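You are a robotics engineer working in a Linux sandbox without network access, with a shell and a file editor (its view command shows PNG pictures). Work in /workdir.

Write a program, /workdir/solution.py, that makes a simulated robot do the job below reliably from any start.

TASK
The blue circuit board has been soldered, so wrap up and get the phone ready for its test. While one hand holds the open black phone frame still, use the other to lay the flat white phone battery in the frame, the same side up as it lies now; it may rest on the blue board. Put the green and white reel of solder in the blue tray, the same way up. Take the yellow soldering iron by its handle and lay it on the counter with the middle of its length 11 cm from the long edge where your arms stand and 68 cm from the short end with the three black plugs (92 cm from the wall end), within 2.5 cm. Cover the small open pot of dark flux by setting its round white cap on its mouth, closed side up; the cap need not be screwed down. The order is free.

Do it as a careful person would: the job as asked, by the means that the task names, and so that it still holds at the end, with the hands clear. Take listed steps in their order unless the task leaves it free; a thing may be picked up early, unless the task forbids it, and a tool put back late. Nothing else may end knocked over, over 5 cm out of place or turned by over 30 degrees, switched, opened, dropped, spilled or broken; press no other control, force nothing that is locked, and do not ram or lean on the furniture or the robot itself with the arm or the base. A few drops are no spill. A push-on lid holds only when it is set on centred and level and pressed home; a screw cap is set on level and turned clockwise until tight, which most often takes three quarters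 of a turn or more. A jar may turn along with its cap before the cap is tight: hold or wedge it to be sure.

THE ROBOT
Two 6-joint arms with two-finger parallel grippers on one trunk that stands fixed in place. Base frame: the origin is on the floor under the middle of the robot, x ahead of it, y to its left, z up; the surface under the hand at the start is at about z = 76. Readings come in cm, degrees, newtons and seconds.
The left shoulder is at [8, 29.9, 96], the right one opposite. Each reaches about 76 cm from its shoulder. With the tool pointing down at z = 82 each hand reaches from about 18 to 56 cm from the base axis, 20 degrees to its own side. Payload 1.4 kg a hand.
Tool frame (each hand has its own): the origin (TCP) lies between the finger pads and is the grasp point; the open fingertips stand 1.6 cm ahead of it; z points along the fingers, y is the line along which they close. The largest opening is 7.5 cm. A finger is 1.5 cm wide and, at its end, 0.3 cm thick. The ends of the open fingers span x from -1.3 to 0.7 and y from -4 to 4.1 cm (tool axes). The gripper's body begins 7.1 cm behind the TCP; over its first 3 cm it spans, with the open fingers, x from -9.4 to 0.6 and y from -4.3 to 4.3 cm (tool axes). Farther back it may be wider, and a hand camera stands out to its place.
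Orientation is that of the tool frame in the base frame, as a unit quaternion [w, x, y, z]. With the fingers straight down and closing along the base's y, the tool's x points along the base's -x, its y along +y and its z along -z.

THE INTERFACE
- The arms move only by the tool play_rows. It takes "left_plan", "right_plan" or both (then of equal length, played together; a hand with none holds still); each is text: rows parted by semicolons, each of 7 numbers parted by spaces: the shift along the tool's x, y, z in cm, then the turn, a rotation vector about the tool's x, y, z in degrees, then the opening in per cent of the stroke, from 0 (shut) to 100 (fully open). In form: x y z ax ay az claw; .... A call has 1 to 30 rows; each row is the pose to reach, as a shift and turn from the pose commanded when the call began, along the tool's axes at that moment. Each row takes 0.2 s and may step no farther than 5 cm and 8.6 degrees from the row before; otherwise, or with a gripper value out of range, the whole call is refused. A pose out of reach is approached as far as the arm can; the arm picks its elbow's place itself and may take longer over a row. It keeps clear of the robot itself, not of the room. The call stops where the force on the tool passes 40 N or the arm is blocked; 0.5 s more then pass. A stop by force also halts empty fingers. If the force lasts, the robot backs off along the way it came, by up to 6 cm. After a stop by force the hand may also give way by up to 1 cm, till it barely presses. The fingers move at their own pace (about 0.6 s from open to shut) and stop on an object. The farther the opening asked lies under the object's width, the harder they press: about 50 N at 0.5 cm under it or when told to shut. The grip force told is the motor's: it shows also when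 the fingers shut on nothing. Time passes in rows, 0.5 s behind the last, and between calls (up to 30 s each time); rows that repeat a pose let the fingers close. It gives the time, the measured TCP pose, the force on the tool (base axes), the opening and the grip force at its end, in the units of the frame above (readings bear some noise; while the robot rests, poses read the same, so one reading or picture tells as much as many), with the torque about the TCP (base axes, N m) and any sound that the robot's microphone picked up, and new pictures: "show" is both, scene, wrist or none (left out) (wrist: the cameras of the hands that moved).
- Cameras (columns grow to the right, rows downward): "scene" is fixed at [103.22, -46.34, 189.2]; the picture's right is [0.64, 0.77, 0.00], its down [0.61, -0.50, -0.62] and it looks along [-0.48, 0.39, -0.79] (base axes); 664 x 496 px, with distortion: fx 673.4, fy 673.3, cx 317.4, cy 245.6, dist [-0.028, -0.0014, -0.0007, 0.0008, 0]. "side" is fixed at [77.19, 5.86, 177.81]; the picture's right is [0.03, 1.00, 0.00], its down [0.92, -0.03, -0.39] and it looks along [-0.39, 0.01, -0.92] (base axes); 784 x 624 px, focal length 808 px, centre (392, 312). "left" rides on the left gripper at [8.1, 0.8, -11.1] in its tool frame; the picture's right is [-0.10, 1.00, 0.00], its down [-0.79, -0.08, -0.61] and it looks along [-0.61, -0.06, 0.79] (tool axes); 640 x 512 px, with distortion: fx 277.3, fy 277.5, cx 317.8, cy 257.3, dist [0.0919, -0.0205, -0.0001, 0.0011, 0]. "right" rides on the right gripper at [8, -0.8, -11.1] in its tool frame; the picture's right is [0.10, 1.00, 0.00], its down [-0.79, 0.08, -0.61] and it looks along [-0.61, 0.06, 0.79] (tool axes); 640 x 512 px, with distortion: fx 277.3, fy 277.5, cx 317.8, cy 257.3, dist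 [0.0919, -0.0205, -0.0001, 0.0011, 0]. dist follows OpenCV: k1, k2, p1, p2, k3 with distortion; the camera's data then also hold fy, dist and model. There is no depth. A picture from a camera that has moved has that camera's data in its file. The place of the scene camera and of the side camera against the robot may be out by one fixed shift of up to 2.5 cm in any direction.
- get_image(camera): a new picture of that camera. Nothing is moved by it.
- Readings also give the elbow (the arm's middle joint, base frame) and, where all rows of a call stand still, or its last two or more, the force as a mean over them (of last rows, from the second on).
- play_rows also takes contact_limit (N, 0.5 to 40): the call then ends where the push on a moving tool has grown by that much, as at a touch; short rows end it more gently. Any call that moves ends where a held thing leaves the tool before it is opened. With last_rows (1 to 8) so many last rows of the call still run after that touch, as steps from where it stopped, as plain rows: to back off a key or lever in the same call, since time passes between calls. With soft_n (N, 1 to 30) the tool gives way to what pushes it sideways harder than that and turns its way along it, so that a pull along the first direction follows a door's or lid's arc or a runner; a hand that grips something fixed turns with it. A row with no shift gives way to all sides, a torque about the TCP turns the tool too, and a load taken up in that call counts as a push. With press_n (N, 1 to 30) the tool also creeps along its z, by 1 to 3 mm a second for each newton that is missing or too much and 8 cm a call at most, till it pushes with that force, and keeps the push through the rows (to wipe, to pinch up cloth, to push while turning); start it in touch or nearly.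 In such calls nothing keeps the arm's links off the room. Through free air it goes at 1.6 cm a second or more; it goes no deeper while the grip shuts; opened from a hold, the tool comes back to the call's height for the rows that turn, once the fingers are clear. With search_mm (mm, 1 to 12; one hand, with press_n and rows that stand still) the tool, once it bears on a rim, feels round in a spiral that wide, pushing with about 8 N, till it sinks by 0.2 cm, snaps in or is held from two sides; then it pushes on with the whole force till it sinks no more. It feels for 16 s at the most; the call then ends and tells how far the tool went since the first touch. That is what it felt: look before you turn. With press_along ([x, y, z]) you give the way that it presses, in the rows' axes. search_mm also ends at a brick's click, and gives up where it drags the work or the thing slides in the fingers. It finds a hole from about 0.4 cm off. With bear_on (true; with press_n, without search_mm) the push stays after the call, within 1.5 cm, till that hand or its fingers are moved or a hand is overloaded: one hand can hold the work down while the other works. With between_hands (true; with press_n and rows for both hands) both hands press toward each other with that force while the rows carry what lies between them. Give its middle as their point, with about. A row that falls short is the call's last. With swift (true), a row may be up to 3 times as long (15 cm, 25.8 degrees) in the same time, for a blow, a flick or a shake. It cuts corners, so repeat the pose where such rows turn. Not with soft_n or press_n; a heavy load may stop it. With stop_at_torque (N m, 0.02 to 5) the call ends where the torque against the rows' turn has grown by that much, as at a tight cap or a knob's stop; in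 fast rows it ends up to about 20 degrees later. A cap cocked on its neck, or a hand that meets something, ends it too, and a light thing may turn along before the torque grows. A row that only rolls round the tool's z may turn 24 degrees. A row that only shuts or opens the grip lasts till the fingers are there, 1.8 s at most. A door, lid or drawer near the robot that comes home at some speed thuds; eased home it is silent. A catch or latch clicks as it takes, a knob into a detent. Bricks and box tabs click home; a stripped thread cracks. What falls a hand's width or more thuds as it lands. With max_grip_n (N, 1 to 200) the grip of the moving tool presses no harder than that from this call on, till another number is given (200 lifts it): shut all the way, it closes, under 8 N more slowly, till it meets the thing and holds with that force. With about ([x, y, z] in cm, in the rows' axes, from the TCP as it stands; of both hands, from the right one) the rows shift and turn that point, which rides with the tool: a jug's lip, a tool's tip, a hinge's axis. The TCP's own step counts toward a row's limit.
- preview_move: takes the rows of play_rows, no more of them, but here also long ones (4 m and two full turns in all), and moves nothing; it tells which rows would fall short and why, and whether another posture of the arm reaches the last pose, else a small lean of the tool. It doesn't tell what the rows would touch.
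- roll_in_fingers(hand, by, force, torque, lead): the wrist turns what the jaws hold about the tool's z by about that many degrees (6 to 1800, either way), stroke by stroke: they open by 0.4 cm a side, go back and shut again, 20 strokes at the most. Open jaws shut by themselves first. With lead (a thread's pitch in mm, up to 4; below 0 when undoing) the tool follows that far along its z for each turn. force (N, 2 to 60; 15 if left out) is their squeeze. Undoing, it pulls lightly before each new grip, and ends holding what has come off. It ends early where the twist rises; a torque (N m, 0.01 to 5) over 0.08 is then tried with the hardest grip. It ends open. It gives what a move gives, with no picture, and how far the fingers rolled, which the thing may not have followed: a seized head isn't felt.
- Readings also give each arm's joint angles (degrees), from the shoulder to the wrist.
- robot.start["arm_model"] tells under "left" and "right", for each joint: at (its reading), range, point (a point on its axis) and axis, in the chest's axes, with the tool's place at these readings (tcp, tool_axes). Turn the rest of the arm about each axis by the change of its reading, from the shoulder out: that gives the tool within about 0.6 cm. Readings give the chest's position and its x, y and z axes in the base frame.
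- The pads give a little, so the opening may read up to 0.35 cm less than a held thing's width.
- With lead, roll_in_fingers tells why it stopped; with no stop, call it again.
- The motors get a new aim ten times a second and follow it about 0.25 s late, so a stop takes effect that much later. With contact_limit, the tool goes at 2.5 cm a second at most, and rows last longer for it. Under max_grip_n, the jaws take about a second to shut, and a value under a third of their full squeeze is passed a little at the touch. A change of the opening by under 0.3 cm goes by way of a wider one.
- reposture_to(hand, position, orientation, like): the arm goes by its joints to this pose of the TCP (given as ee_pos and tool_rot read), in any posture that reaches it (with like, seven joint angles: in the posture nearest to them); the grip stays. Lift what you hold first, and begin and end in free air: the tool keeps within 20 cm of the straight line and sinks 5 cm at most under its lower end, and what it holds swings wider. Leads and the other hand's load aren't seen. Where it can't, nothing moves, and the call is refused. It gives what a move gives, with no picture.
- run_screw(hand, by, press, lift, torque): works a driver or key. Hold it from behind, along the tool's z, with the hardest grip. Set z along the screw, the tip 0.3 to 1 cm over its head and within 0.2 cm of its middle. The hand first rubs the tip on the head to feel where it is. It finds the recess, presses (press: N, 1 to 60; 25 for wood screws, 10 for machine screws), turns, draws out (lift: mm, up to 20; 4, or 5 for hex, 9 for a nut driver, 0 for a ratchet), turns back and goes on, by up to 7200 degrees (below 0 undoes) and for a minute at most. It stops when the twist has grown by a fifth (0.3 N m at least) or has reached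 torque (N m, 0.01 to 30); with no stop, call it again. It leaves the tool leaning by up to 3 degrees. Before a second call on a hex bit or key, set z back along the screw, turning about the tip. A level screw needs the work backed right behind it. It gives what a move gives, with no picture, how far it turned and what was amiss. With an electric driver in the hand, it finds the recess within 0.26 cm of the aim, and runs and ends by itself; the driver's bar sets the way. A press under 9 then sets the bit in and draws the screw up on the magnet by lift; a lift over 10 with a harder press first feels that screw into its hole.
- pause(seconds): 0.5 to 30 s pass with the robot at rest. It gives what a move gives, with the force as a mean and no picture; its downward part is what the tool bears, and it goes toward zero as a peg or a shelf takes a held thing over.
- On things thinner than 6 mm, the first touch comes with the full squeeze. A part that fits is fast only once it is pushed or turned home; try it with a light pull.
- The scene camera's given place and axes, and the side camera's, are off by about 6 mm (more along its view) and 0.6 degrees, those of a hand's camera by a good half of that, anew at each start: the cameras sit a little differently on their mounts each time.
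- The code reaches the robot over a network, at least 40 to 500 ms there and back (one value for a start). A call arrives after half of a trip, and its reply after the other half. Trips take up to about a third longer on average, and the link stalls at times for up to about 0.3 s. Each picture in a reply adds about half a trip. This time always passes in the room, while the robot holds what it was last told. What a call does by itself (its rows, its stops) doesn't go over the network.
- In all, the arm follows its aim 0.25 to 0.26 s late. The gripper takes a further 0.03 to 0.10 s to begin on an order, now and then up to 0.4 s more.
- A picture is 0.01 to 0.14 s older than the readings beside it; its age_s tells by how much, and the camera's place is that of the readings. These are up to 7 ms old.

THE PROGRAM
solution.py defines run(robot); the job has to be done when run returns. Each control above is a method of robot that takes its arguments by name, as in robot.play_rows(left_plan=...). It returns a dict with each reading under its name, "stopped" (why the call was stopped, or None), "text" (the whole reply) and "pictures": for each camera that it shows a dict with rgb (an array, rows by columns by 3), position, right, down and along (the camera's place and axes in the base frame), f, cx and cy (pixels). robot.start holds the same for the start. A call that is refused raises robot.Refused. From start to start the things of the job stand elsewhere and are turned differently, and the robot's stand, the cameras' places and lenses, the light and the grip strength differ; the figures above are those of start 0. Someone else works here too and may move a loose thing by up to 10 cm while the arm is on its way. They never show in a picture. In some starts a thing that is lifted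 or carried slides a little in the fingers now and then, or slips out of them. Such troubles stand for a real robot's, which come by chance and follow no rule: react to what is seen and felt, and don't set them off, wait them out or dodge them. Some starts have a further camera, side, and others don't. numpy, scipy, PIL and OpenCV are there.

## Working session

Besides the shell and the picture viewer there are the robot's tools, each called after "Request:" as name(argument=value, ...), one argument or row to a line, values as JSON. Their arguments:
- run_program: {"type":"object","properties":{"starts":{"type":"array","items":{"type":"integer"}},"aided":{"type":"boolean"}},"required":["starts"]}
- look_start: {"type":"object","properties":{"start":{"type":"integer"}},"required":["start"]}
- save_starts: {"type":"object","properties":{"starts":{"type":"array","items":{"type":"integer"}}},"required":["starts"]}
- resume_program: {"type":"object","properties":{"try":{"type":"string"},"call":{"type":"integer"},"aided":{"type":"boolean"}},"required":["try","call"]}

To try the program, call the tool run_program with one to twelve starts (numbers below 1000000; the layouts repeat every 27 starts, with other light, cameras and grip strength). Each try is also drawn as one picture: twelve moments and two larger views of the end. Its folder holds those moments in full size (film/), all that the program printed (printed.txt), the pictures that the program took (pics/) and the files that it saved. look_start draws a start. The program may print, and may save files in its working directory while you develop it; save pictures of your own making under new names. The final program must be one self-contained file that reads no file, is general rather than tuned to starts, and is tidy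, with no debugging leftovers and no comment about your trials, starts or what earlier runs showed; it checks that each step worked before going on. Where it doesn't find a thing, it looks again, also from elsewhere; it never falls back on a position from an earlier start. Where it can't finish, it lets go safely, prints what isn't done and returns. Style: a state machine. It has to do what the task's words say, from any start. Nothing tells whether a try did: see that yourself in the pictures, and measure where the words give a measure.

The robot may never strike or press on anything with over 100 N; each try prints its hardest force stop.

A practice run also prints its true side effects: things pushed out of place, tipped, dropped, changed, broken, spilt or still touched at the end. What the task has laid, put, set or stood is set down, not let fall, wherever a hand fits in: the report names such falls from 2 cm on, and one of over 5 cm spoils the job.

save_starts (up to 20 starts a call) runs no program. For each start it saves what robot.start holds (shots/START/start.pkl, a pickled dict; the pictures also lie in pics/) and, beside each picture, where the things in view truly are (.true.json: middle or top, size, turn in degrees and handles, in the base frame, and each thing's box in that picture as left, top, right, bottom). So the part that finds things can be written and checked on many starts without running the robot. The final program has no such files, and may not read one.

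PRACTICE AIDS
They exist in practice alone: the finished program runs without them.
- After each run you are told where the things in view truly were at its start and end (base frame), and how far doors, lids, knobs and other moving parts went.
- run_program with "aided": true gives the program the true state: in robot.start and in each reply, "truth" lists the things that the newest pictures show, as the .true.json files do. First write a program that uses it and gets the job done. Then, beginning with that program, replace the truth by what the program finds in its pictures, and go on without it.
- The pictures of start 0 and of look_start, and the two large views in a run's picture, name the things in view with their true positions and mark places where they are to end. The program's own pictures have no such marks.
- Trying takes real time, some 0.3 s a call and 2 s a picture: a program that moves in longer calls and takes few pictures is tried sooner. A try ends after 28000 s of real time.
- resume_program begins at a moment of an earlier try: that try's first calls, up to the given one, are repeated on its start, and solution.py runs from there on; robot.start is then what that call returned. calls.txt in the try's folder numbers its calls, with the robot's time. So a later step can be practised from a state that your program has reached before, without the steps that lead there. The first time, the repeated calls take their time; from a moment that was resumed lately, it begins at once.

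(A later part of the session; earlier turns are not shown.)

```bash
cd /workdir; ls; wc -l dev/parts/*.py; cat dev/build.sh; cat dev/parts/10_head.py dev/parts/20_arm.py
```

```text
dev
pics
runs
shots
solution.py
start0
view
    5 dev/parts/10_head.py
  148 dev/parts/20_arm.py
  116 dev/parts/30_view.py
  168 dev/parts/40_calib.py
  224 dev/parts/50_find.py
  155 dev/parts/60_rig.py
  456 dev/parts/70_job.py
 1272 total
#!/bin/bash
# usage: build.sh [extra files]  -> solution.py with the logging wrapper
cd /workdir && cat dev/parts/*.py "$@" dev/logwrap.py > solution.py && python3 -c "import solution"
import cv2
import numpy as np
from scipy.spatial import ConvexHull

COUNTER = 76.0  # height of the counter top


# ---------------------------------------------------------------- geometry

def turn(vector):
    """Rotation matrix of a rotation vector in radians."""
    return cv2.Rodrigues(np.asarray(vector, float))[0]


def turn_vector(matrix):
    """Rotation vector of a rotation matrix."""
    sine = np.array([matrix[2, 1] - matrix[1, 2], matrix[0, 2] - matrix[2, 0], matrix[1, 0] - matrix[0, 1]]) / 2
    size = np.linalg.norm(sine)
    angle = np.arctan2(size, (np.trace(matrix) - 1) / 2)
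    if angle > 3:
        return cv2.Rodrigues(np.ascontiguousarray(matrix))[0].ravel()
    return sine * (angle / size if size > 1e-12 else 1)


def pose(position=(0, 0, 0), rotation=np.eye(3)):
    result = np.eye(4)
    result[:3, :3], result[:3, 3] = rotation, position
    return result


def small_pose(values):
    return pose(values[:3], turn(values[3:]))


def pose_vector(transform):
    return np.r_[transform[:3, 3], turn_vector(transform[:3, :3])]


def pose_about(point, vector):
    rotation = turn(vector)
    return pose(point - rotation @ point, rotation)


def apply(transform, points):
    return points @ transform[:3, :3].T + transform[:3, 3]


def nearest_rotation(columns):
    u, _, v = np.linalg.svd(np.array(columns, float).T)
    return u @ v


def flat_pose(x, y, yaw=0.0, z=COUNTER):
    """Pose of a thing that lies flat, yaw in degrees."""
    return pose((x, y, z), turn((0, 0, np.radians(yaw))))


def yaw_of(transform):
    return np.degrees(np.arctan2(transform[1, 0], transform[0, 0]))


def tool_pose(position, yaw=0.0, lean=0.0, roll=0.0):
    """Fingers down, then swung sideways by roll, forward by lean and round the vertical by yaw."""
    yaw, lean, roll = np.radians([yaw, lean, roll])
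    return pose(position, turn((0, 0, yaw)) @ turn((0, -lean, 0)) @ turn((roll, 0, 0)) @ np.diag([-1.0, 1, -1]))


def shifted(transform, x=0.0, y=0.0, z=0.0):
    return pose((x, y, z)) @ transform


def difference(start, end):
    """Distance in cm and angle in degrees between two poses."""
    return (np.linalg.norm(end[:3, 3] - start[:3, 3]),
            np.degrees(np.linalg.norm(turn_vector(start[:3, :3].T @ end[:3, :3]))))


# ---------------------------------------------------------------- the arms

class Arm:
    """Kinematics of one arm, with the errors that part its readings from its true pose."""

    # One standard deviation of: joint offsets, shift and tilt of the arm's foot, shift and tilt of the camera.
    SPREAD = np.r_[np.radians([1, 0.7, 0.7, 2.5, 2.5, 2.5]), [0.7] * 3, np.radians([0.5] * 3),
                   [0.25, 0.25, 0.4], np.radians([0.4] * 3)]

    def __init__(self, side, start):
        model = start["arm_model"][side]
        chest = np.array(start["chest position"], float)
        self.side = side
        self.region = (28, 78, -25, 62) if side == "left" else (28, 78, -82, 25)  # of the counter that it can see
        self.used = [i for i, axis in enumerate(model["axis"]) if any(axis)]
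        self.zero = np.radians(model["at"])[self.used]
        self.limits = np.radians(model["range"])[self.used]
        self.axes = np.array(model["axis"])[self.used]
        self.axes /= np.linalg.norm(self.axes, axis=1, keepdims=True)
        self.points = np.array(model["point"])[self.used] + chest
        self.home = pose(model["tcp"] + chest, nearest_rotation(model["tool_axes"]))
        self.errors = np.zeros(len(self.SPREAD))
        self.opening = 100.0
        self.update(start)

    def update(self, reply):
        w, *vector = reply[self.side + "_tool_rot"]
        angle = 2 * np.arctan2(np.linalg.norm(vector), w)
        self.read = pose(reply[self.side + "_ee_pos"], turn(np.array(vector) * angle / np.linalg.norm(vector)))
        self.joints = np.radians(reply[self.side + "_joint angles"])[self.used]
        self.gap = reply[self.side + "_finger_gap"]
        self.force = np.array(reply[self.side + "_wrist_force"])

    def forward(self, joints):
        """Tool pose and Jacobian of the flawless arm."""
        chain, axes, points = np.eye(4), [], []
        for axis, point, angle in zip(self.axes, self.points, joints - self.zero):
            axes.append(chain[:3, :3] @ axis)
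            points.append(apply(chain, point))
            chain = chain @ pose_about(point, axis * angle)
        tool = chain @ self.home
        return tool, np.vstack([np.cross(axes, tool[:3, 3] - np.array(points)).T, np.transpose(axes)])

    def inverse(self, target, joints=None):
        """Joint angles at which the flawless arm has this pose, and by how much it falls short."""
        joints = np.radians([0, 45, 70, 50, 90, 0]) if joints is None else joints
        weight = np.array([1, 1, 1, 20, 20, 20])
        for _ in range(25):
            tool, jacobian = self.forward(joints)
            miss = weight * np.r_[target[:3, 3] - tool[:3, 3], turn_vector(target[:3, :3] @ tool[:3, :3].T)]
            if np.linalg.norm(miss) < 1e-3:
                break
            jacobian = jacobian * weight[:, None]
            step = np.linalg.solve(jacobian.T @ jacobian + 0.3 * np.eye(6), jacobian.T @ miss)
            joints = np.clip(joints + step * min(1, 0.5 / np.abs(step).max()), *self.limits.T)
        return joints, np.linalg.norm(miss)

    def foot(self, errors):
        return shifted(pose_about(self.points[1], errors[9:12]), *errors[6:9])

    def correction(self, joints, errors):
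        """The transform that takes a pose as read to the true one."""
        return self.foot(errors) @ self.forward(joints + errors[:6])[0] @ np.linalg.inv(self.forward(joints)[0])

    @property
    def tool(self):
        return self.correction(self.joints, self.errors) @ self.read

    def joints_for(self, target, near=None):
        """Joint readings at which the tool truly has this pose, and by how much it falls short."""
        joints, short = self.inverse(np.linalg.inv(self.foot(self.errors)) @ target, near)
        return joints - self.errors[:6], short

    def reading_for(self, target):
        """The pose that is read when the tool truly has this one."""
        return np.linalg.inv(self.correction(self.joints_for(target)[0], self.errors)) @ target
```

```bash
cd /workdir; cat dev/parts/30_view.py dev/parts/40_calib.py
```

```text
# ---------------------------------------------------------------- pictures

class Grid:
    """A patch of the counter as a picture from above: rows along x, columns along y."""

    def __init__(self, x0, x1, y0, y1, step=0.1):
        self.origin, self.step = np.array([x0, y0], float), step
        self.shape = (round((x1 - x0) / step), round((y1 - y0) / step))
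        self.x = (x0 + step * np.arange(self.shape[0], dtype=np.float32))[:, None]
        self.y = (y0 + step * np.arange(self.shape[1], dtype=np.float32))[None, :]

    @classmethod
    def around(cls, point, radius, step=0.1):
        return cls(point[0] - radius, point[0] + radius, point[1] - radius, point[1] + radius, step)

    def place(self, row, column):
        return self.origin + self.step * np.stack([row, column], -1)

    def cell(self, points):
        """Nearest row and column of these points."""
        index = np.round((points[..., :2] - self.origin) / self.step).astype(int)
        return tuple(np.moveaxis(np.clip(index, 0, np.array(self.shape) - 1), -1, 0))

    def blur(self, image, size):
        return cv2.GaussianBlur(image, (0, 0), size / self.step)

    def disc(self, diameter):
        return cv2.getStructuringElement(cv2.MORPH_ELLIPSE, (int(diameter / self.step) | 1,) * 2)


CAMERA = np.array([8.1, 0, -11.1])  # in the tool frame


def hand_solids(gap):
    """Corners of the two fingers, the gripper's body and its camera, in the tool frame."""
    finger = np.array([(x, y + gap / 2, z) for z, xs, ys in ((1.6, (-0.6, 0.7), (0, 0.35)), (-7.1, (-9.4, 0.7), (0, 3.0)))
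                       for x in xs for y in ys])
    body = np.array([(x, y, z) for x in (-9.4, 1.0) for y in (-6, 6) for z in (-6.4, -14)])
    camera = CAMERA + [(x, y, z) for x, z in ((1.7, 1.3), (3.1, -0.5), (-1.7, -1.3), (-0.3, -3.1)) for y in (-3, 3)]
    return [finger, finger * (1, -1, 1), body, camera]


class View:
    """A picture of a hand's camera, freed of distortion, and the pose that it was taken from."""

    SPREAD = np.r_[[0.04] * 3, np.radians([0.08] * 3)]  # of the errors that the arm's calibration leaves

    def __init__(self, arm, picture):
        self.arm, self.joints, self.gap = arm, arm.joints, arm.gap
        self.read_tool, self.errors = arm.read, np.zeros(6)
        self.read = pose(picture["position"], nearest_rotation([picture[k] for k in ("right", "down", "along")]))
        self.lens = np.array([[picture["f"], 0, picture["cx"]], [0, picture.get("fy", picture["f"]), picture["cy"]], [0, 0, 1]])
        size = picture["rgb"].shape[1::-1]
        maps = cv2.initUndistortRectifyMap(self.lens, np.array(picture.get("dist", np.zeros(5)), float), None,
                                           self.lens, size, cv2.CV_32FC1)
        self.rgb = cv2.remap(picture["rgb"], *maps, cv2.INTER_CUBIC, borderMode=cv2.BORDER_REPLICATE).astype(np.float32)
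        self.clear = cv2.remap(np.ones(size[::-1], np.uint8), *maps, cv2.INTER_NEAREST)
        self.settle()
        for solid in hand_solids(arm.gap)[:3]:
            self.hide(apply(self.tool, solid))
        self.rgb /= self.counter_colour()

    def camera_at(self, errors):
        return self.arm.correction(self.joints, errors) @ self.read @ small_pose(errors[12:]) @ small_pose(self.errors)

    def settle(self):
        """Take over the arm's present calibration."""
        self.camera = self.camera_at(self.arm.errors)
        self.tool = self.arm.correction(self.joints, self.arm.errors) @ self.read_tool

    def project(self, points, camera=None):
        camera = self.camera if camera is None else camera
        local = (points - camera[:3, 3]) @ camera[:3, :3] @ self.lens.T
        return local[..., :2] / np.maximum(local[..., 2:], 0.5)

    def hide(self, corners, margin=9):
        """Mark what lies behind this convex solid as unseen."""
        hull = cv2.convexHull(self.project(corners).astype(np.int32))
        cv2.fillConvexPoly(self.clear, hull, 0)
        cv2.polylines(self.clear, [hull], True, 0, 2 * margin)

    def sample(self, image, pixels):
        pixels = pixels.astype(np.float32).reshape(len(pixels), -1, 2)
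        return cv2.remap(image, pixels, None, cv2.INTER_LINEAR)

    def from_above(self, grid, height=0.0):
        """The picture laid onto a level plane, and its pixels per cm there (0 where it shows nothing)."""
        position = self.camera[:3, 3]
        corner = np.r_[grid.origin, COUNTER + height] - position
        mapping = self.lens @ self.camera[:3, :3].T @ np.c_[(0, grid.step, 0), (grid.step, 0, 0), corner]
        rgb, clear = (cv2.warpPerspective(image, mapping, grid.shape[::-1], flags=kind | cv2.WARP_INVERSE_MAP)
                      for image, kind in ((self.rgb, cv2.INTER_LINEAR), (self.clear, cv2.INTER_NEAREST)))
        x, y, drop = grid.x - np.float32(position[0]), grid.y - np.float32(position[1]), np.float32(-corner[2])
        along = self.camera[:3, 2].astype(np.float32)
        square = x * x + y * y + drop * drop
        ahead = x * along[0] + y * along[1] - drop * along[2] > 0
        return rgb, np.float32(self.lens[0, 0]) * drop / square * (clear & ahead & (square < (3.2 * drop) ** 2))

    def counter_colour(self):
        """The counter is the commonest bright thing in sight."""
        rgb, detail = self.from_above(Grid(*self.arm.region, 0.5))
        seen = rgb[detail > 0.25 * detail.max()] if detail.any() else self.rgb.reshape(-1, 3)
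        least = seen.min(1)
        return np.median(seen[least >= np.percentile(least, 60)], axis=0) + 1


def mosaic(views, grid, height):
    """All views blended on a level plane, the sharpest counting most, and where any of them sees it."""
    total, weight = np.zeros((*grid.shape, 3), np.float32), np.zeros(grid.shape, np.float32)
    for view in views:
        rgb, detail = view.from_above(grid, height)
        total += rgb * detail[..., None] ** 3
        weight += detail ** 3
    return (total + 1e-3) / (weight[..., None] + 1e-3), weight > 2.5 ** 3


# ---------------------------------------------------------------- self-calibration

def on_counter(rgb, seen, grid):
    """What is seen beyond the counter's near edge: all that lies behind a patch of bare counter."""
    bare = cv2.morphologyEx(np.uint8((rgb.mean(2) > 0.75) & seen), cv2.MORPH_OPEN, grid.disc(1.8))
    return seen & (np.maximum.accumulate(bare, axis=0) > 0)


class Texture:
    """The marks on the counter as one view shows them from above."""

    def __init__(self, view):
        self.view = view
        self.grid = grid = Grid(*view.arm.region)
        rgb, detail = view.from_above(grid)
        grey = np.maximum(rgb.mean(2), 0)
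        seen = np.float32(on_counter(rgb, detail > 3, grid))
        shade = grid.blur(np.log(grey + 0.07), 0.09)
        marks = (shade - grid.blur(shade * seen, 0.6) / (grid.blur(seen, 0.6) + 1e-3)) * seen
        self.image = np.uint8(np.clip(128 + 50 * marks / (np.sqrt(grid.blur(marks ** 2, 0.6)) + 0.04), 0, 255))
        self.mask = cv2.erode(np.uint8(seen), np.ones((15, 15)))
        corners = cv2.goodFeaturesToTrack(self.image, 500, 0.015, 6, mask=self.mask, blockSize=7)
        self.corners = np.zeros((0, 2), np.float32) if corners is None else corners[:, 0]
        self.pale = grid.blur(grey, 0.5) > 0.75
        self.looks = None

    def rays(self, corners):
        """Directions, in the camera's frame, in which these corners lie."""
        points = np.c_[self.grid.place(corners[:, 1], corners[:, 0]), np.full(len(corners), COUNTER)]
        return apply(np.linalg.inv(self.view.camera), points)

    @staticmethod
    def at(image, corners):
        return image[tuple(corners[:, ::-1].astype(int).T)]

    def descriptors(self):
        if self.looks is None:
            points = [cv2.KeyPoint(float(x), float(y), 4.5, 0) for x, y in self.corners]
            self.looks = cv2.SIFT_create().compute(self.image, points)[1]
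        return self.looks

    def recognise(self, other):
        """Pairs of corners that look alike and lie up to some centimetres apart."""
        a, b = self.descriptors(), other.descriptors()
        unlike = (a * a).sum(1)[:, None] + (b * b).sum(1) - 2 * a @ b.T
        unlike[np.linalg.norm(self.corners[:, None] - other.corners, axis=2) > 70] = 1e9
        best = unlike.argmin(1)
        good = (unlike.argmin(0)[best] == np.arange(len(a))) & (unlike.min(1) < 300 ** 2)
        here, there = self.corners[good], other.corners[best[good]]
        if len(here) < 10:
            return here[:0], there[:0]
        agree = cv2.estimateAffine2D(here, there, ransacReprojThreshold=4)[1].ravel() > 0
        return here[agree], there[agree]

    def track(self, other):
        """Pairs of corners that nearly coincide, to a fraction of a pixel."""
        here = self.corners[self.at(other.mask, self.corners) > 0]
        if len(here) == 0:
            return here, here
        window = dict(winSize=(13, 13), maxLevel=1)
        there, found, unlike = cv2.calcOpticalFlowPyrLK(self.image, other.image, here, None, **window)
        back = cv2.calcOpticalFlowPyrLK(other.image, self.image, there, None, **window)[0]
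        patches = [np.array([cv2.getRectSubPix(texture.image, (11, 11), tuple(map(float, corner))).ravel()
                             for corner in corners], float) for texture, corners in ((self, here), (other, there))]
        a, b = (patch - patch.mean(1, keepdims=True) for patch in patches)
        alike = (a * b).sum(1) / np.sqrt((a * a).sum(1) * (b * b).sum(1) + 1)
        good = (found.ravel() > 0) & (alike > 0.8) & (np.linalg.norm(back - here, axis=1) < 0.4)
        return here[good], there[good]


def shared_marks(views, match):
    """For each mark that two views show: their indices, their rays, and whether it seems part of the counter."""
    textures = [Texture(view) for view in views]
    found = [(np.zeros((0, 2), int), np.zeros((0, 2, 3)), np.zeros(0, bool))]
    for i, a in enumerate(textures):
        for j, b in enumerate(textures[:i]):
            here, there = match(a, b) if len(a.corners) and len(b.corners) else ((), ())
            if len(here) >= 8:
                found.append((np.tile((i, j), (len(here), 1)), np.stack([a.rays(here), b.rays(there)], 1), a.at(a.pale, here)))
    return [np.concatenate(part) for part in zip(*found)]


def mark_misses(cameras, rays):
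    """For each mark, how far its two rays pass each other and how far apart they meet the counter."""
    rays = np.einsum("nkij,nkj->nki", cameras[..., :3, :3], rays)
    slopes = rays[..., :2] / -rays[..., 2:]
    hits = cameras[..., :2, 3] + slopes * (cameras[..., 2:3, 3] - COUNTER)
    apart, parallax = hits[:, 0] - hits[:, 1], slopes[:, 0] - slopes[:, 1]
    parallax /= np.linalg.norm(parallax, axis=1, keepdims=True) + 1e-9
    return np.c_[apart[:, 0] * parallax[:, 1] - apart[:, 1] * parallax[:, 0], (apart * parallax).sum(1)]


def fingertip_misses(views):
    """A function of the arm's errors: how far, in pixels, the fingertips are from where the pictures show them."""
    view = views[0]
    tips = np.array([(0.55, side * (view.gap / 2 + 0.18), 1.55) for side in (-1, 1)])
    tips = apply(np.linalg.inv(view.read) @ view.read_tool, tips)
    brightest = np.max([each.rgb.mean(2) for each in views], axis=0)
    seen = []
    for corner in view.project(tips, np.eye(4)).astype(int) - 35:
        window = brightest[corner[1]:corner[1] + 80, corner[0]:corner[0] + 70]
        labels = cv2.connectedComponents(np.uint8(cv2.resize(window, None, fx=4, fy=4) < 0.58))[1]
        rows, columns = np.nonzero(labels == np.bincount(labels[labels > 0]).argmax())
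        top = rows < rows.min() + 8
        seen.append(corner + (np.array([columns[top].mean(), rows.min() + 4]) - 1.5) / 4)
    return lambda errors: (view.project(tips, small_pose(errors[12:])) - seen).ravel()


def slopes_of(function, values, step=1e-5):
    """Derivatives of a function by each of these values, along a last axis."""
    base = function(values)
    return np.stack([(function(values + step * unit) - base) / step for unit in np.eye(len(values))], -1)


def adjust(arm, views, tips, marks, tolerances):
    """Fit the arm's errors, and a little slack for each view, so that the marks agree between the views."""
    pairs, rays, pale = marks
    owners, own = [arm, *views], len(arm.errors)
    spread = np.concatenate([owner.SPREAD for owner in owners])
    motion = np.zeros((len(views), 6, len(spread)))
    motion[..., own:] = np.eye(6 * len(views)).reshape(len(views), 6, -1)
    for block, view in zip(motion, views):
        undo = np.linalg.inv(view.camera)
        block[:, :own] = slopes_of(lambda errors: pose_vector(undo @ view.camera_at(errors)), arm.errors)
    for tolerance in np.repeat(tolerances, 3):
        cameras = np.array([view.camera for view in views])[pairs]
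        misses = mark_misses(cameras, rays)
        local = slopes_of(lambda v: mark_misses(cameras @ [small_pose(v[:6]), small_pose(v[6:])], rays), np.zeros(12))
        rows = local[..., :6] @ motion[pairs[:, 0]] + local[..., 6:] @ motion[pairs[:, 1]]
        trust = np.cumprod(1 / (1 + (misses / tolerance) ** 2), axis=1) * 0.5 / tolerance
        trust[:, 1] *= np.where(pale | (misses[:, 1] < 0), 1, 0.15)  # other marks may lie higher, but never lower
        rows = np.vstack([(rows * trust[..., None]).reshape(-1, len(spread)), np.diag(1 / spread),
                          np.pad(slopes_of(tips, arm.errors), ((0, 0), (0, len(spread) - own))) / 0.4])
        errors = np.concatenate([owner.errors for owner in owners])
        errors -= np.linalg.solve(rows.T @ rows, rows.T @ np.r_[(misses * trust).ravel(), errors / spread, tips(arm.errors) / 0.4])
        for owner, values in zip(owners, np.split(errors, range(own, len(errors), 6))):
            owner.errors = values
        for view in views:
            view.settle()


def calibrate(arm, views):
    """Learn the arm's errors from pictures taken with open fingers. Tells whether the pictures then agree."""
    tips = fingertip_misses(views)
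    for match, tolerances in ((Texture.recognise, (4, 1.5, 0.6, 0.3)), (Texture.track, (0.4, 0.2, 0.1)), (Texture.track, (0.1, 0.06))):
        marks = shared_marks(views, match)
        if len(marks[0]) < 50:
            return False
        adjust(arm, views, tips, marks, tolerances)
    misses = mark_misses(np.array([view.camera for view in views])[marks[0]], marks[1])
    arm.dbg = (len(misses), np.median(np.abs(misses[:, 0])), np.sum(np.abs(misses).max(1) < 0.08), np.bincount(marks[0].ravel()))  # DBG
    return np.median(np.abs(misses[:, 0])) < 0.1


def join(arm, views, other_views):
    """Shift one arm's foot so that its views meet the other arm's where both see the counter."""
    grid, reach = Grid(28, 76, -30, 30, 0.15), 28
    images = []
    for group in (other_views, views):
        rgb, seen = mosaic(group, grid, 0.5)
        inside = cv2.erode(np.float32(on_counter(rgb, seen, grid)), grid.disc(1.5))
        images.append((grid.blur(rgb, 0.15) - grid.blur(rgb, 0.8)) * inside[..., None])
    match = cv2.matchTemplate(images[0], images[1][reach:-reach, reach:-reach], cv2.TM_CCORR)
    arm.errors[6:8] += (np.array(np.unravel_index(match.argmax(), match.shape)) - reach) * grid.step
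    for view in views:
        view.settle()
```

```bash
cd /workdir; cat dev/parts/50_find.py dev/parts/60_rig.py
```

```text
# ---------------------------------------------------------------- finding things

def ramp(values, low, high):
    return np.clip((values - low) / (high - low), 0, 1)


def traits(rgb, seen, grid):
    """How much each place of a mosaic has of each trait, from 0 to 1."""
    red, green, blue = cv2.split(np.maximum(rgb, 0))
    grey, most = (red + green + blue) / 3, np.maximum(np.maximum(red, green), blue) + 0.05
    smooth = grid.blur(grey, 0.06)
    ink = cv2.morphologyEx(smooth, cv2.MORPH_BLACKHAT, grid.disc(0.7))
    white = ramp(grey, 0.5, 0.75) * ramp((most - np.minimum(np.minimum(red, green), blue)) / most, 0.35, 0.2)
    found = {
        "blue": ramp((blue - red) / most, 0.2, 0.4) * ramp((blue - green) / most, 0.03, 0.12),
        "green": ramp((green - np.maximum(red, blue)) / most, 0.05, 0.2),
        "yellow": ramp((green - blue) / most, 0.2, 0.4) * ramp((red - green) / most, 0.0, 0.1) * ramp(red, 0.3, 0.5),
        "dark": ramp(most, 0.65, 0.35),
        "white": white,
        "print": cv2.dilate(ramp(ink, 0.02, 0.09), grid.disc(0.5)) * white,
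    }
    found.update({"no " + name: 1 - image for name, image in found.items()})
    found["seen"] = cv2.erode(np.float32(seen), np.ones((3, 3)))
    found = {name: image * found["seen"] for name, image in found.items()}
    slope = np.dstack(np.gradient(np.log(smooth + 0.1), grid.step)) * cv2.erode(found["seen"], np.ones((3, 3)))[..., None]
    found["darker outside"] = -slope / (np.linalg.norm(slope, axis=2, keepdims=True) + 0.12)
    found["lighter outside"] = -found["darker outside"]
    return found


class Box:
    """A rectangle with round corners, whose middle lies on the x axis of a thing."""

    def __init__(self, length, width, radius=0.0, middle=0.0):
        self.half, self.radius, self.middle = np.array([length, width]) / 2, radius, middle

    def distance(self, x, y):
        """From the outline, negative inside."""
        x, y = np.abs(x - self.middle) - self.half[0] + self.radius, np.abs(y) - self.half[1] + self.radius
        return np.hypot(np.maximum(x, 0), np.maximum(y, 0)) + np.minimum(np.maximum(x, y), 0) - self.radius

    def outline(self, step=0.2):
        """Points of the outline and their outward normals."""
        core, points, normals = self.half - self.radius, [], []
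        for quarter, (sign_x, sign_y) in enumerate(((1, 1), (-1, 1), (-1, -1), (1, -1))):
            corner = core * (sign_x, sign_y)
            for angle in quarter * np.pi / 2 + np.arange(0, np.pi / 2, step / max(self.radius, 1e-3)):
                normals.append(np.array([np.cos(angle), np.sin(angle)]))
                points.append(corner + self.radius * normals[-1])
            normal = np.round([np.cos((quarter + 1) * np.pi / 2), np.sin((quarter + 1) * np.pi / 2)])
            for run in np.arange(0, 2 * core[quarter % 2], step):
                normals.append(normal)
                points.append(corner + self.radius * normal + run * np.array([-normal[1], normal[0]]))
        return np.array(points) + (self.middle, 0), np.array(normals)


def disc(diameter):
    return Box(diameter, diameter, diameter / 2)


class Kind:
    """What a thing looks like from above.

    Each sign is a trait that holds between two distances from the outline of a box. They are sought on the
    plane at height `level`. `rim` serves a fine fit: an outline, the heights at which its near and its far side
    show, and whether it is darker outside (1) or inside (-1).
    """

    def __init__(self, name, body, height, level, period, step, least, signs, rim=None):
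        self.name, self.body, self.height, self.level = name, body, height, level
        self.period, self.step, self.least, self.signs, self.rim = period, step, least, signs, rim
        self.reach = np.linalg.norm(body.half) + 1.5

    def scores(self, found, grid, yaw):
        """How well the thing, turned so, fits at each place of the grid."""
        along = np.arange(-round(self.reach / grid.step), round(self.reach / grid.step) + 1) * grid.step
        x, y = along[:, None], along[None, :]
        cos, sin = np.cos(np.radians(yaw)), np.sin(np.radians(yaw))
        result = 1.0
        for trait, box, inner, outer in self.signs:
            distance = box.distance(cos * x + sin * y, cos * y - sin * x)
            area = np.clip(np.minimum(distance - inner, outer - distance) / grid.step + 0.5, 0, 1)
            area = area / area.sum()
            if found[trait].ndim == 2:
                mean = cv2.filter2D(found[trait], -1, area)
            else:
                mean = sum(cv2.filter2D(np.ascontiguousarray(found[trait][..., axis]), -1, area * normal)
                           for axis, normal in enumerate(np.gradient(distance, grid.step)))
            seen = cv2.filter2D(found["seen"], -1, area)
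            result = result * np.maximum(mean + 0.4 * np.maximum(0.7 - seen, 0), 0) / np.maximum(seen, 0.7)
        return result

    def peaks(self, views, grid, yaws, base, allowed, count=1):
        """Scores and poses of the best fits."""
        found = traits(*mosaic(views, grid, base + self.level), grid)
        scores = np.array([self.scores(found, grid, yaw) * allowed for yaw in yaws])
        for _ in range(count):
            index, *cell = np.unravel_index(scores.argmax(), scores.shape)
            x, y = grid.place(*cell)
            yield scores.max(), flat_pose(x, y, yaws[index], COUNTER + base)
            scores = scores * (np.hypot(grid.x - x, grid.y - y) > self.body.half[1])

    def search(self, views, centre, radius, base=0.0):
        """Score and pose of the best fit within this radius, for a thing that stands `base` over the counter."""
        grid = Grid.around(centre, radius + self.reach, self.step)
        yaw_step = np.degrees(2 * self.step / (self.reach - 1.5))
        yaws = np.arange(0, self.period, yaw_step) if self.period else [0]
        fits = []
        allowed = np.hypot(grid.x - centre[0], grid.y - centre[1]) <= radius
        for _, place in self.peaks(views, grid, yaws, base, allowed, 1 if self.period else 4):
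            fine = Grid.around(place[:2, 3], 0.6 + self.reach, self.step / 2.5)
            near = yaw_of(place) + np.linspace(-0.8, 0.8, 9) * yaw_step if self.period else [0]
            score, place = next(self.peaks(views, fine, near, base, np.hypot(fine.x - place[0, 3], fine.y - place[1, 3]) <= 0.6))
            if self.rim:
                place = fit_rim(self, place, views)
                score *= rim_support(self, place, views)
            fits.append((score, place))
        return max(fits, key=lambda fit: fit[0])


def kinds():
    tray, reel, frame = Box(10, 16, 1.0), disc(5.4), Box(15.6, 8.6, 1.0)
    battery, cap, mouth = Box(6.3, 4.5, 0.1), disc(3.45), disc(2.6)
    handle, grip, collar = Box(12.6, 1.6, 0.5, -4.0), Box(12.6, 2.4, 0.5, -4.0), Box(1.3, 1.4, 0.3, 2.95)
    return (
        Kind("tray", tray, 1.6, 0.8, 180, 0.3, 0.45,
             [("blue", tray, -2, 0), ("no blue", tray, 0, 1.2), ("no blue", Box(1, 14, 0, 5.8), -9, 0), ("no blue", Box(1, 14, 0, -5.8), -9, 0)]),
        Kind("reel", reel, 3.0, 3.0, 0, 0.15, 0.2, [("green", reel, -0.45, 0), ("white", reel, -1.9, -0.55), ("dark", reel, -9, -2.3)],
             rim=(disc(4.5), 3.15, 3.15, 1)),
        Kind("iron", Box(26.9, 2.2, 0.5), 2.2, 1.1, 360, 0.3, 0.45,
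             [("yellow", handle, -9, 0), ("no yellow", grip, 0, 0.9), ("dark", collar, -9, 0)]),
        Kind("frame", frame, 0.7, 0.35, 180, 0.25, 0.14,
             [("dark", frame, -0.7, 0), ("no dark", frame, 0, 0.8), ("no white", frame, -9, 0), ("no dark", frame, -1.7, -1.0)],
             rim=(frame, 0.1, 0.65, -1)),
        Kind("battery", battery, 0.55, 0.55, 180, 0.12, 0.15,
             [("darker outside", battery, -0.1, 0.1), ("white", battery, -9, 0), ("print", battery, -9, -0.5)], rim=(battery, 0.5, 0.5, 1)),
        Kind("cap", cap, 0.95, 0.95, 0, 0.1, 0.38,
             [("darker outside", cap, -0.08, 0.08), ("white", cap, -9, -0.1), ("no print", cap, -9, -0.4)], rim=(cap, 0.87, 0.87, 1)),
        Kind("pot", disc(3.1), 4.7, 4.7, 0, 0.1, 0.28,
             [("lighter outside", mouth, -0.15, 0.15), ("dark", mouth, -9, -0.25), ("no dark", mouth, 0.2, 0.5)], rim=(mouth, 4.8, 4.8, -1)),
    )


TRAY, REEL, IRON, FRAME, BATTERY, CAP, POT = kinds()


def rim_offsets(kind, place, view, span):
    """Points and normals of a thing's rim, how far outward of each the picture has an edge, and how sure that is."""
    box, near, far, polarity = kind.rim
    points, normals = box.outline()
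    facing = (normals * (apply(np.linalg.inv(place), view.camera[:3, 3])[:2] - points)).sum(1) > 0
    points, normals = apply(place, np.c_[points, np.where(facing, near, far)]), normals @ place[:3, :2].T
    tangents = np.cross(place[:3, 2], normals)
    pixels = view.project(points)
    outward, along = ((view.project(points + 0.01 * way) - pixels) / 0.01 for way in (normals, tangents))
    along /= np.linalg.norm(along, axis=1, keepdims=True) + 1e-9
    across = along[:, ::-1] * (1, -1)
    detail = (across * outward).sum(1)
    across, detail = across * np.sign(detail)[:, None], np.abs(detail) + 1e-6
    steps = np.arange(-14, 14.1, 0.5)
    probes = pixels[:, None] + across[:, None] * steps[:, None]
    shade = sum(view.sample(view.rgb, probes + along[:, None] * side).mean(2) for side in (-1, 0, 1)) / 3
    clear = view.sample(np.float32(view.clear), probes) > 0.99
    fall = polarity * (shade[:, :-4] - shade[:, 4:]) * (clear[:, :-4] & clear[:, 4:])
    offsets = steps[2:-2] / detail[:, None]
    peaks = (fall > np.roll(fall, 1, 1)) & (fall >= np.roll(fall, -1, 1)) & (np.abs(steps[2:-2]) < 12.5)
    index = (np.sqrt(np.maximum(fall, 0)) * peaks * np.exp(-(offsets / span) ** 2 / 2)).argmax(1)
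    before, peak, after = (fall[np.arange(len(fall)), np.clip(index + k, 0, fall.shape[1] - 1)] for k in (-1, 0, 1))
    offset = (steps[2:-2][index] + 0.25 * (after - before) / np.maximum(2 * peak - before - after, 1e-6)) / detail
    return points, normals, offset, ramp(peak, 0.01, 0.08) * (index > 0) * (detail > 3) * detail


def fit_rim(kind, place, views):
    """The pose at which a thing's rim meets the edges in these views."""
    height, height_spread = place[2, 3], 0.3 if len(views) > 1 else 0.003
    for span in (0.25, 0.2, 0.12, 0.08, 0.06, 0.06):
        rows, misses = [np.diag([1, 1, 1 / height_spread, 10])], [[0, 0, (height - place[2, 3]) / height_spread, 0]]
        for view in views:
            points, normals, offsets, weight = rim_offsets(kind, place, view, span)
            rays = points - view.camera[:3, 3]
            rise = -(normals * rays).sum(1) / (rays @ place[:3, 2])
            spin = np.cross(points - place[:3, 3], normals)[:, 2]
            weight = weight * 0.5 / (1 + (offsets / span) ** 2)
            rows.append(np.c_[normals[:, :2], rise, spin] * weight[:, None])
            misses.append(offsets * weight)
        step = np.linalg.lstsq(np.vstack(rows), np.concatenate(misses), rcond=None)[0]
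        place = pose(place[:3, 3] + step[:3], turn((0, 0, step[3])) @ place[:3, :3])
    return place


def rim_support(kind, place, views):
    """The share of a thing's rim at which these views have an edge."""
    seen, met = 0, 0
    for view in views:
        points, _, offsets, weight = rim_offsets(kind, place, view, 0.06)
        clear = view.sample(np.float32(view.clear), view.project(points))[:, 0] > 0.99
        if clear.mean() > 0.4:
            seen, met = seen + clear.sum(), met + (clear & (weight > 2) & (np.abs(offsets) < 0.08)).sum()
    return met / max(seen, 0.8 * len(points))


def counter_corner(views):
    """Pose of the counter's near corner at the plug end: x points across the counter, y along its edge."""
    grid = Grid(*views[0].arm.region)
    rgb, seen = mosaic(views, grid, 0.0)
    grey = grid.blur(rgb.mean(2), 0.08)
    rise = np.clip(np.gradient(grey, axis=0), -0.03, 0.03) * cv2.erode(np.float32(seen), np.ones((5, 5)))
    x, y, best = grid.x + 0 * grid.y, grid.y + 0 * grid.x, (-np.inf, 0, 0)
    for angle in np.radians(np.arange(-12, 12.01, 0.15)):
        lines = np.round((x * np.cos(angle) + y * np.sin(angle)) / grid.step).astype(int).ravel()
        votes = np.bincount(lines, rise.ravel())
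        best = max(best, (votes.max(), votes.argmax() * grid.step, angle))
    strength, edge, angle = best
    corner = flat_pose(0, 0, np.degrees(angle), 0) @ pose((edge, 0, COUNTER))

    along = np.arange(grid.y.min() + 2, 0, grid.step)
    strip = grid.cell(apply(corner, np.array([[(u, v, 0) for u in np.arange(0.8, 6, 0.2)] for v in along])))
    top = np.maximum(ramp(grey, 0.7, 0.88), traits(rgb, seen, grid)["blue"])
    end = np.cumsum(((0.55 - top) * seen)[strip].mean(1)).argmax()
    if strength < 8 or end < 30 or seen[strip][end - 20:end + 20].mean() < 0.6:
        return None
    return corner @ pose((0, along[end], 0))


# ---------------------------------------------------------------- motion

STROKE = 7.5  # widest opening of the fingers
GRIP_POINT = np.array([0.05, 0, 1.2])  # between the ends of the pads, in the tool frame
TRAVEL = COUNTER + 10  # lowest height of the tool at which it passes over all that stands on the counter


class Trouble(Exception):
    """A step went wrong; the message says how."""


def wrap(angle, period=360):
    return (angle + period / 2) % period - period / 2


def heading(tool):
    return np.degrees(np.arctan2(-tool[0, 1], tool[1, 1]))


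def at_height(transform, z):
    return shifted(transform, z=z - transform[2, 3])


def apart(first, second):
    """Level distance between two poses."""
    return np.linalg.norm(first[:2, 3] - second[:2, 3])


def hand_pose(point, yaw, lean, roll=0.0, gap=0.0):
    """The grip point stands over this point, and the lower fingertip reaches down to its height."""
    hand = tool_pose(point, yaw, lean, roll) @ pose(-GRIP_POINT)
    return shifted(hand, z=point[2] - apply(hand, np.array([0.6, -np.sign(roll) * gap / 2, 1.6]))[2])


def strain(arm, hand):
    """How near this pose brings the arm to its limits; infinite if it is out of reach."""
    joints, short = arm.joints_for(hand)
    room = np.degrees(np.minimum(joints - arm.limits[:, 0], arm.limits[:, 1] - joints)) - (0, 0, 12, 0, 0, 0)
    return np.inf if short > 0.05 or room.min() < 3 else np.sum((8 / room) ** 2)


def hand_points(hand, gap):
    """Points all over a hand."""
    shares = np.linspace(0, 1, 5)[:, None, None, None]
    return apply(hand, np.vstack([(solid + shares * (solid[:, None] - solid)).reshape(-1, 3) for solid in hand_solids(gap)]))


def clearance(hand, gap, points):
    """How far these points stay from a hand."""
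    local = np.c_[apply(np.linalg.inv(hand), points), np.ones(len(points))]
    return min((local @ ConvexHull(solid).equations.T).max(1).min() for solid in hand_solids(gap))


def viewpoint(arm, point, aside, height=22):
    """A pose from which the hand's camera looks down on this point, as steeply as the arm's reach allows."""
    yaw = np.degrees(np.arctan2(*(point - arm.points[0])[1::-1]))
    for lean in range(0, 50, 4):
        back = height * np.tan(np.radians(lean + 18))
        target = tool_pose(apply(flat_pose(*point[:2], yaw), np.array([-back, aside, height])), yaw, lean) @ pose(-CAMERA)
        if strain(arm, target) < 0.3:
            break
    return target


class Rig:
    """Moves the arms to true poses, feels for contact and takes pictures."""

    def __init__(self, robot):
        self.robot = robot
        self.arms = self.left, self.right = [Arm(side, robot.start) for side in ("left", "right")]

    def play(self, rows, **options):
        plans = {arm.side + "_plan": "; ".join(" ".join(f"{value:.3f}" for value in (*row, arm.opening)) for row in rows[arm])
                 for arm in rows}
        try:
            reply = self.robot.play_rows(**plans, **options)
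        except self.robot.Refused as refusal:
            raise Trouble(f"a move was refused: {refusal}") from refusal
        for arm in self.arms:
            arm.update(reply)
        if reply["stopped"]:
            raise Trouble(f"a move was stopped: {reply['stopped']}")
        return reply

    def look(self, *arms):
        """Views from these hands, once they are at rest."""
        for _ in range(4):
            before = [np.r_[arm.joints, arm.gap / 20] for arm in arms]
            reply = self.play({arm: np.zeros((1, 6)) for arm in arms}, show="wrist")
            if np.abs(np.subtract(before, [np.r_[arm.joints, arm.gap / 20] for arm in arms])).max() < 0.03:
                break
        return [View(arm, reply["pictures"][arm.side]) for arm in arms]

    def move(self, targets, pace=1.0, share=1.0):
        """Take each arm straight to its target, or that share of the way."""
        ways = {arm: pose_vector(np.linalg.inv(arm.read) @ arm.reading_for(target)) * np.repeat([1, 180 / np.pi], 3) * share
                for arm, target in targets.items()}
        length = max(max(np.linalg.norm(way[:3]) / 4, np.linalg.norm(way[3:]) / 8) for way in ways.values())
        count = min(int(length / pace) + 1, 30)
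        self.play({arm: np.outer(np.arange(1, count + 1) / count, way) for arm, way in ways.items()})

    def go(self, arm, target, pace=1.0):
        """Move one arm, turning the way that its wrist allows."""
        swing = heading(target) - heading(arm.tool)
        if abs(swing) > 150:
            self.move({arm: pose_about(arm.tool[:3, 3], (0, 0, np.radians(swing / 2))) @ arm.tool}, pace)
        self.move({arm: target}, pace)

    def rise(self, arm, z):
        """Go straight up to this height; near the counter in short steps at first, as the joints come free one by one."""
        start = arm.tool
        for _ in range(20):
            height = arm.tool[2, 3]
            if height > z - 0.5:
                break
            creeping = height < min(start[2, 3] + 0.5, TRAVEL - 3)
            self.move({arm: at_height(start, height + 0.6 if creeping else z)}, 0.4)
            dbg("      rise", arm.tool[:3, 3] - start[:3, 3])  # DBG

    def grip(self, arm, gap, force=200):
        arm.opening = 100 * min(gap / STROKE, 1)
        self.play({arm: np.zeros((3, 6))}, max_grip_n=force)

    def lower(self, arm, target, depth, push=1.1):
        """Go down through the target, by this depth at most, until something bears the hand.

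        The joints are soft, so the hand presses by as much as it lags behind its command: `push` cm here.
        Gives the height over the target at which the hand came to rest, and its lag.
        """
        lag = 0.0
        for step in range(40):
            height = arm.tool[2, 3] - target[2, 3]
            if height < -depth or lag > push + ramp(height, 0.5, 1.2):
                return height, lag
            stride, share = np.clip(height - 1.2, 0.3, 1.0), 1.0 if apart(arm.tool, target) > 0.35 else 0.6
            self.move({arm: at_height(target, arm.tool[2, 3] - stride / share)}, share=share)
            sunk = height - (arm.tool[2, 3] - target[2, 3])
            lag = 0.0 if sunk > 0.6 * stride else lag + stride - sunk
            dbg("      lower", arm.tool[:3, 3] - target[:3, 3], "lag", lag, "ang", difference(arm.tool, target)[1])  # DBG
            if apart(arm.tool, target) > 2:
                break
        raise Trouble("the hand was hindered on its way down")

    def touch(self, arm, target, depth):
        """Lower the hand until it rests lightly on something. Gives its height over the target then."""
        height, lag = self.lower(arm, target, depth)
        self.move({arm: shifted(arm.tool, z=lag)})
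        return height

    def park(self, arm):
        self.rise(arm, TRAVEL)
        arm.opening = 100.0
        self.go(arm, tool_pose((36, np.copysign(34, arm.points[0][1]), 97)))
```

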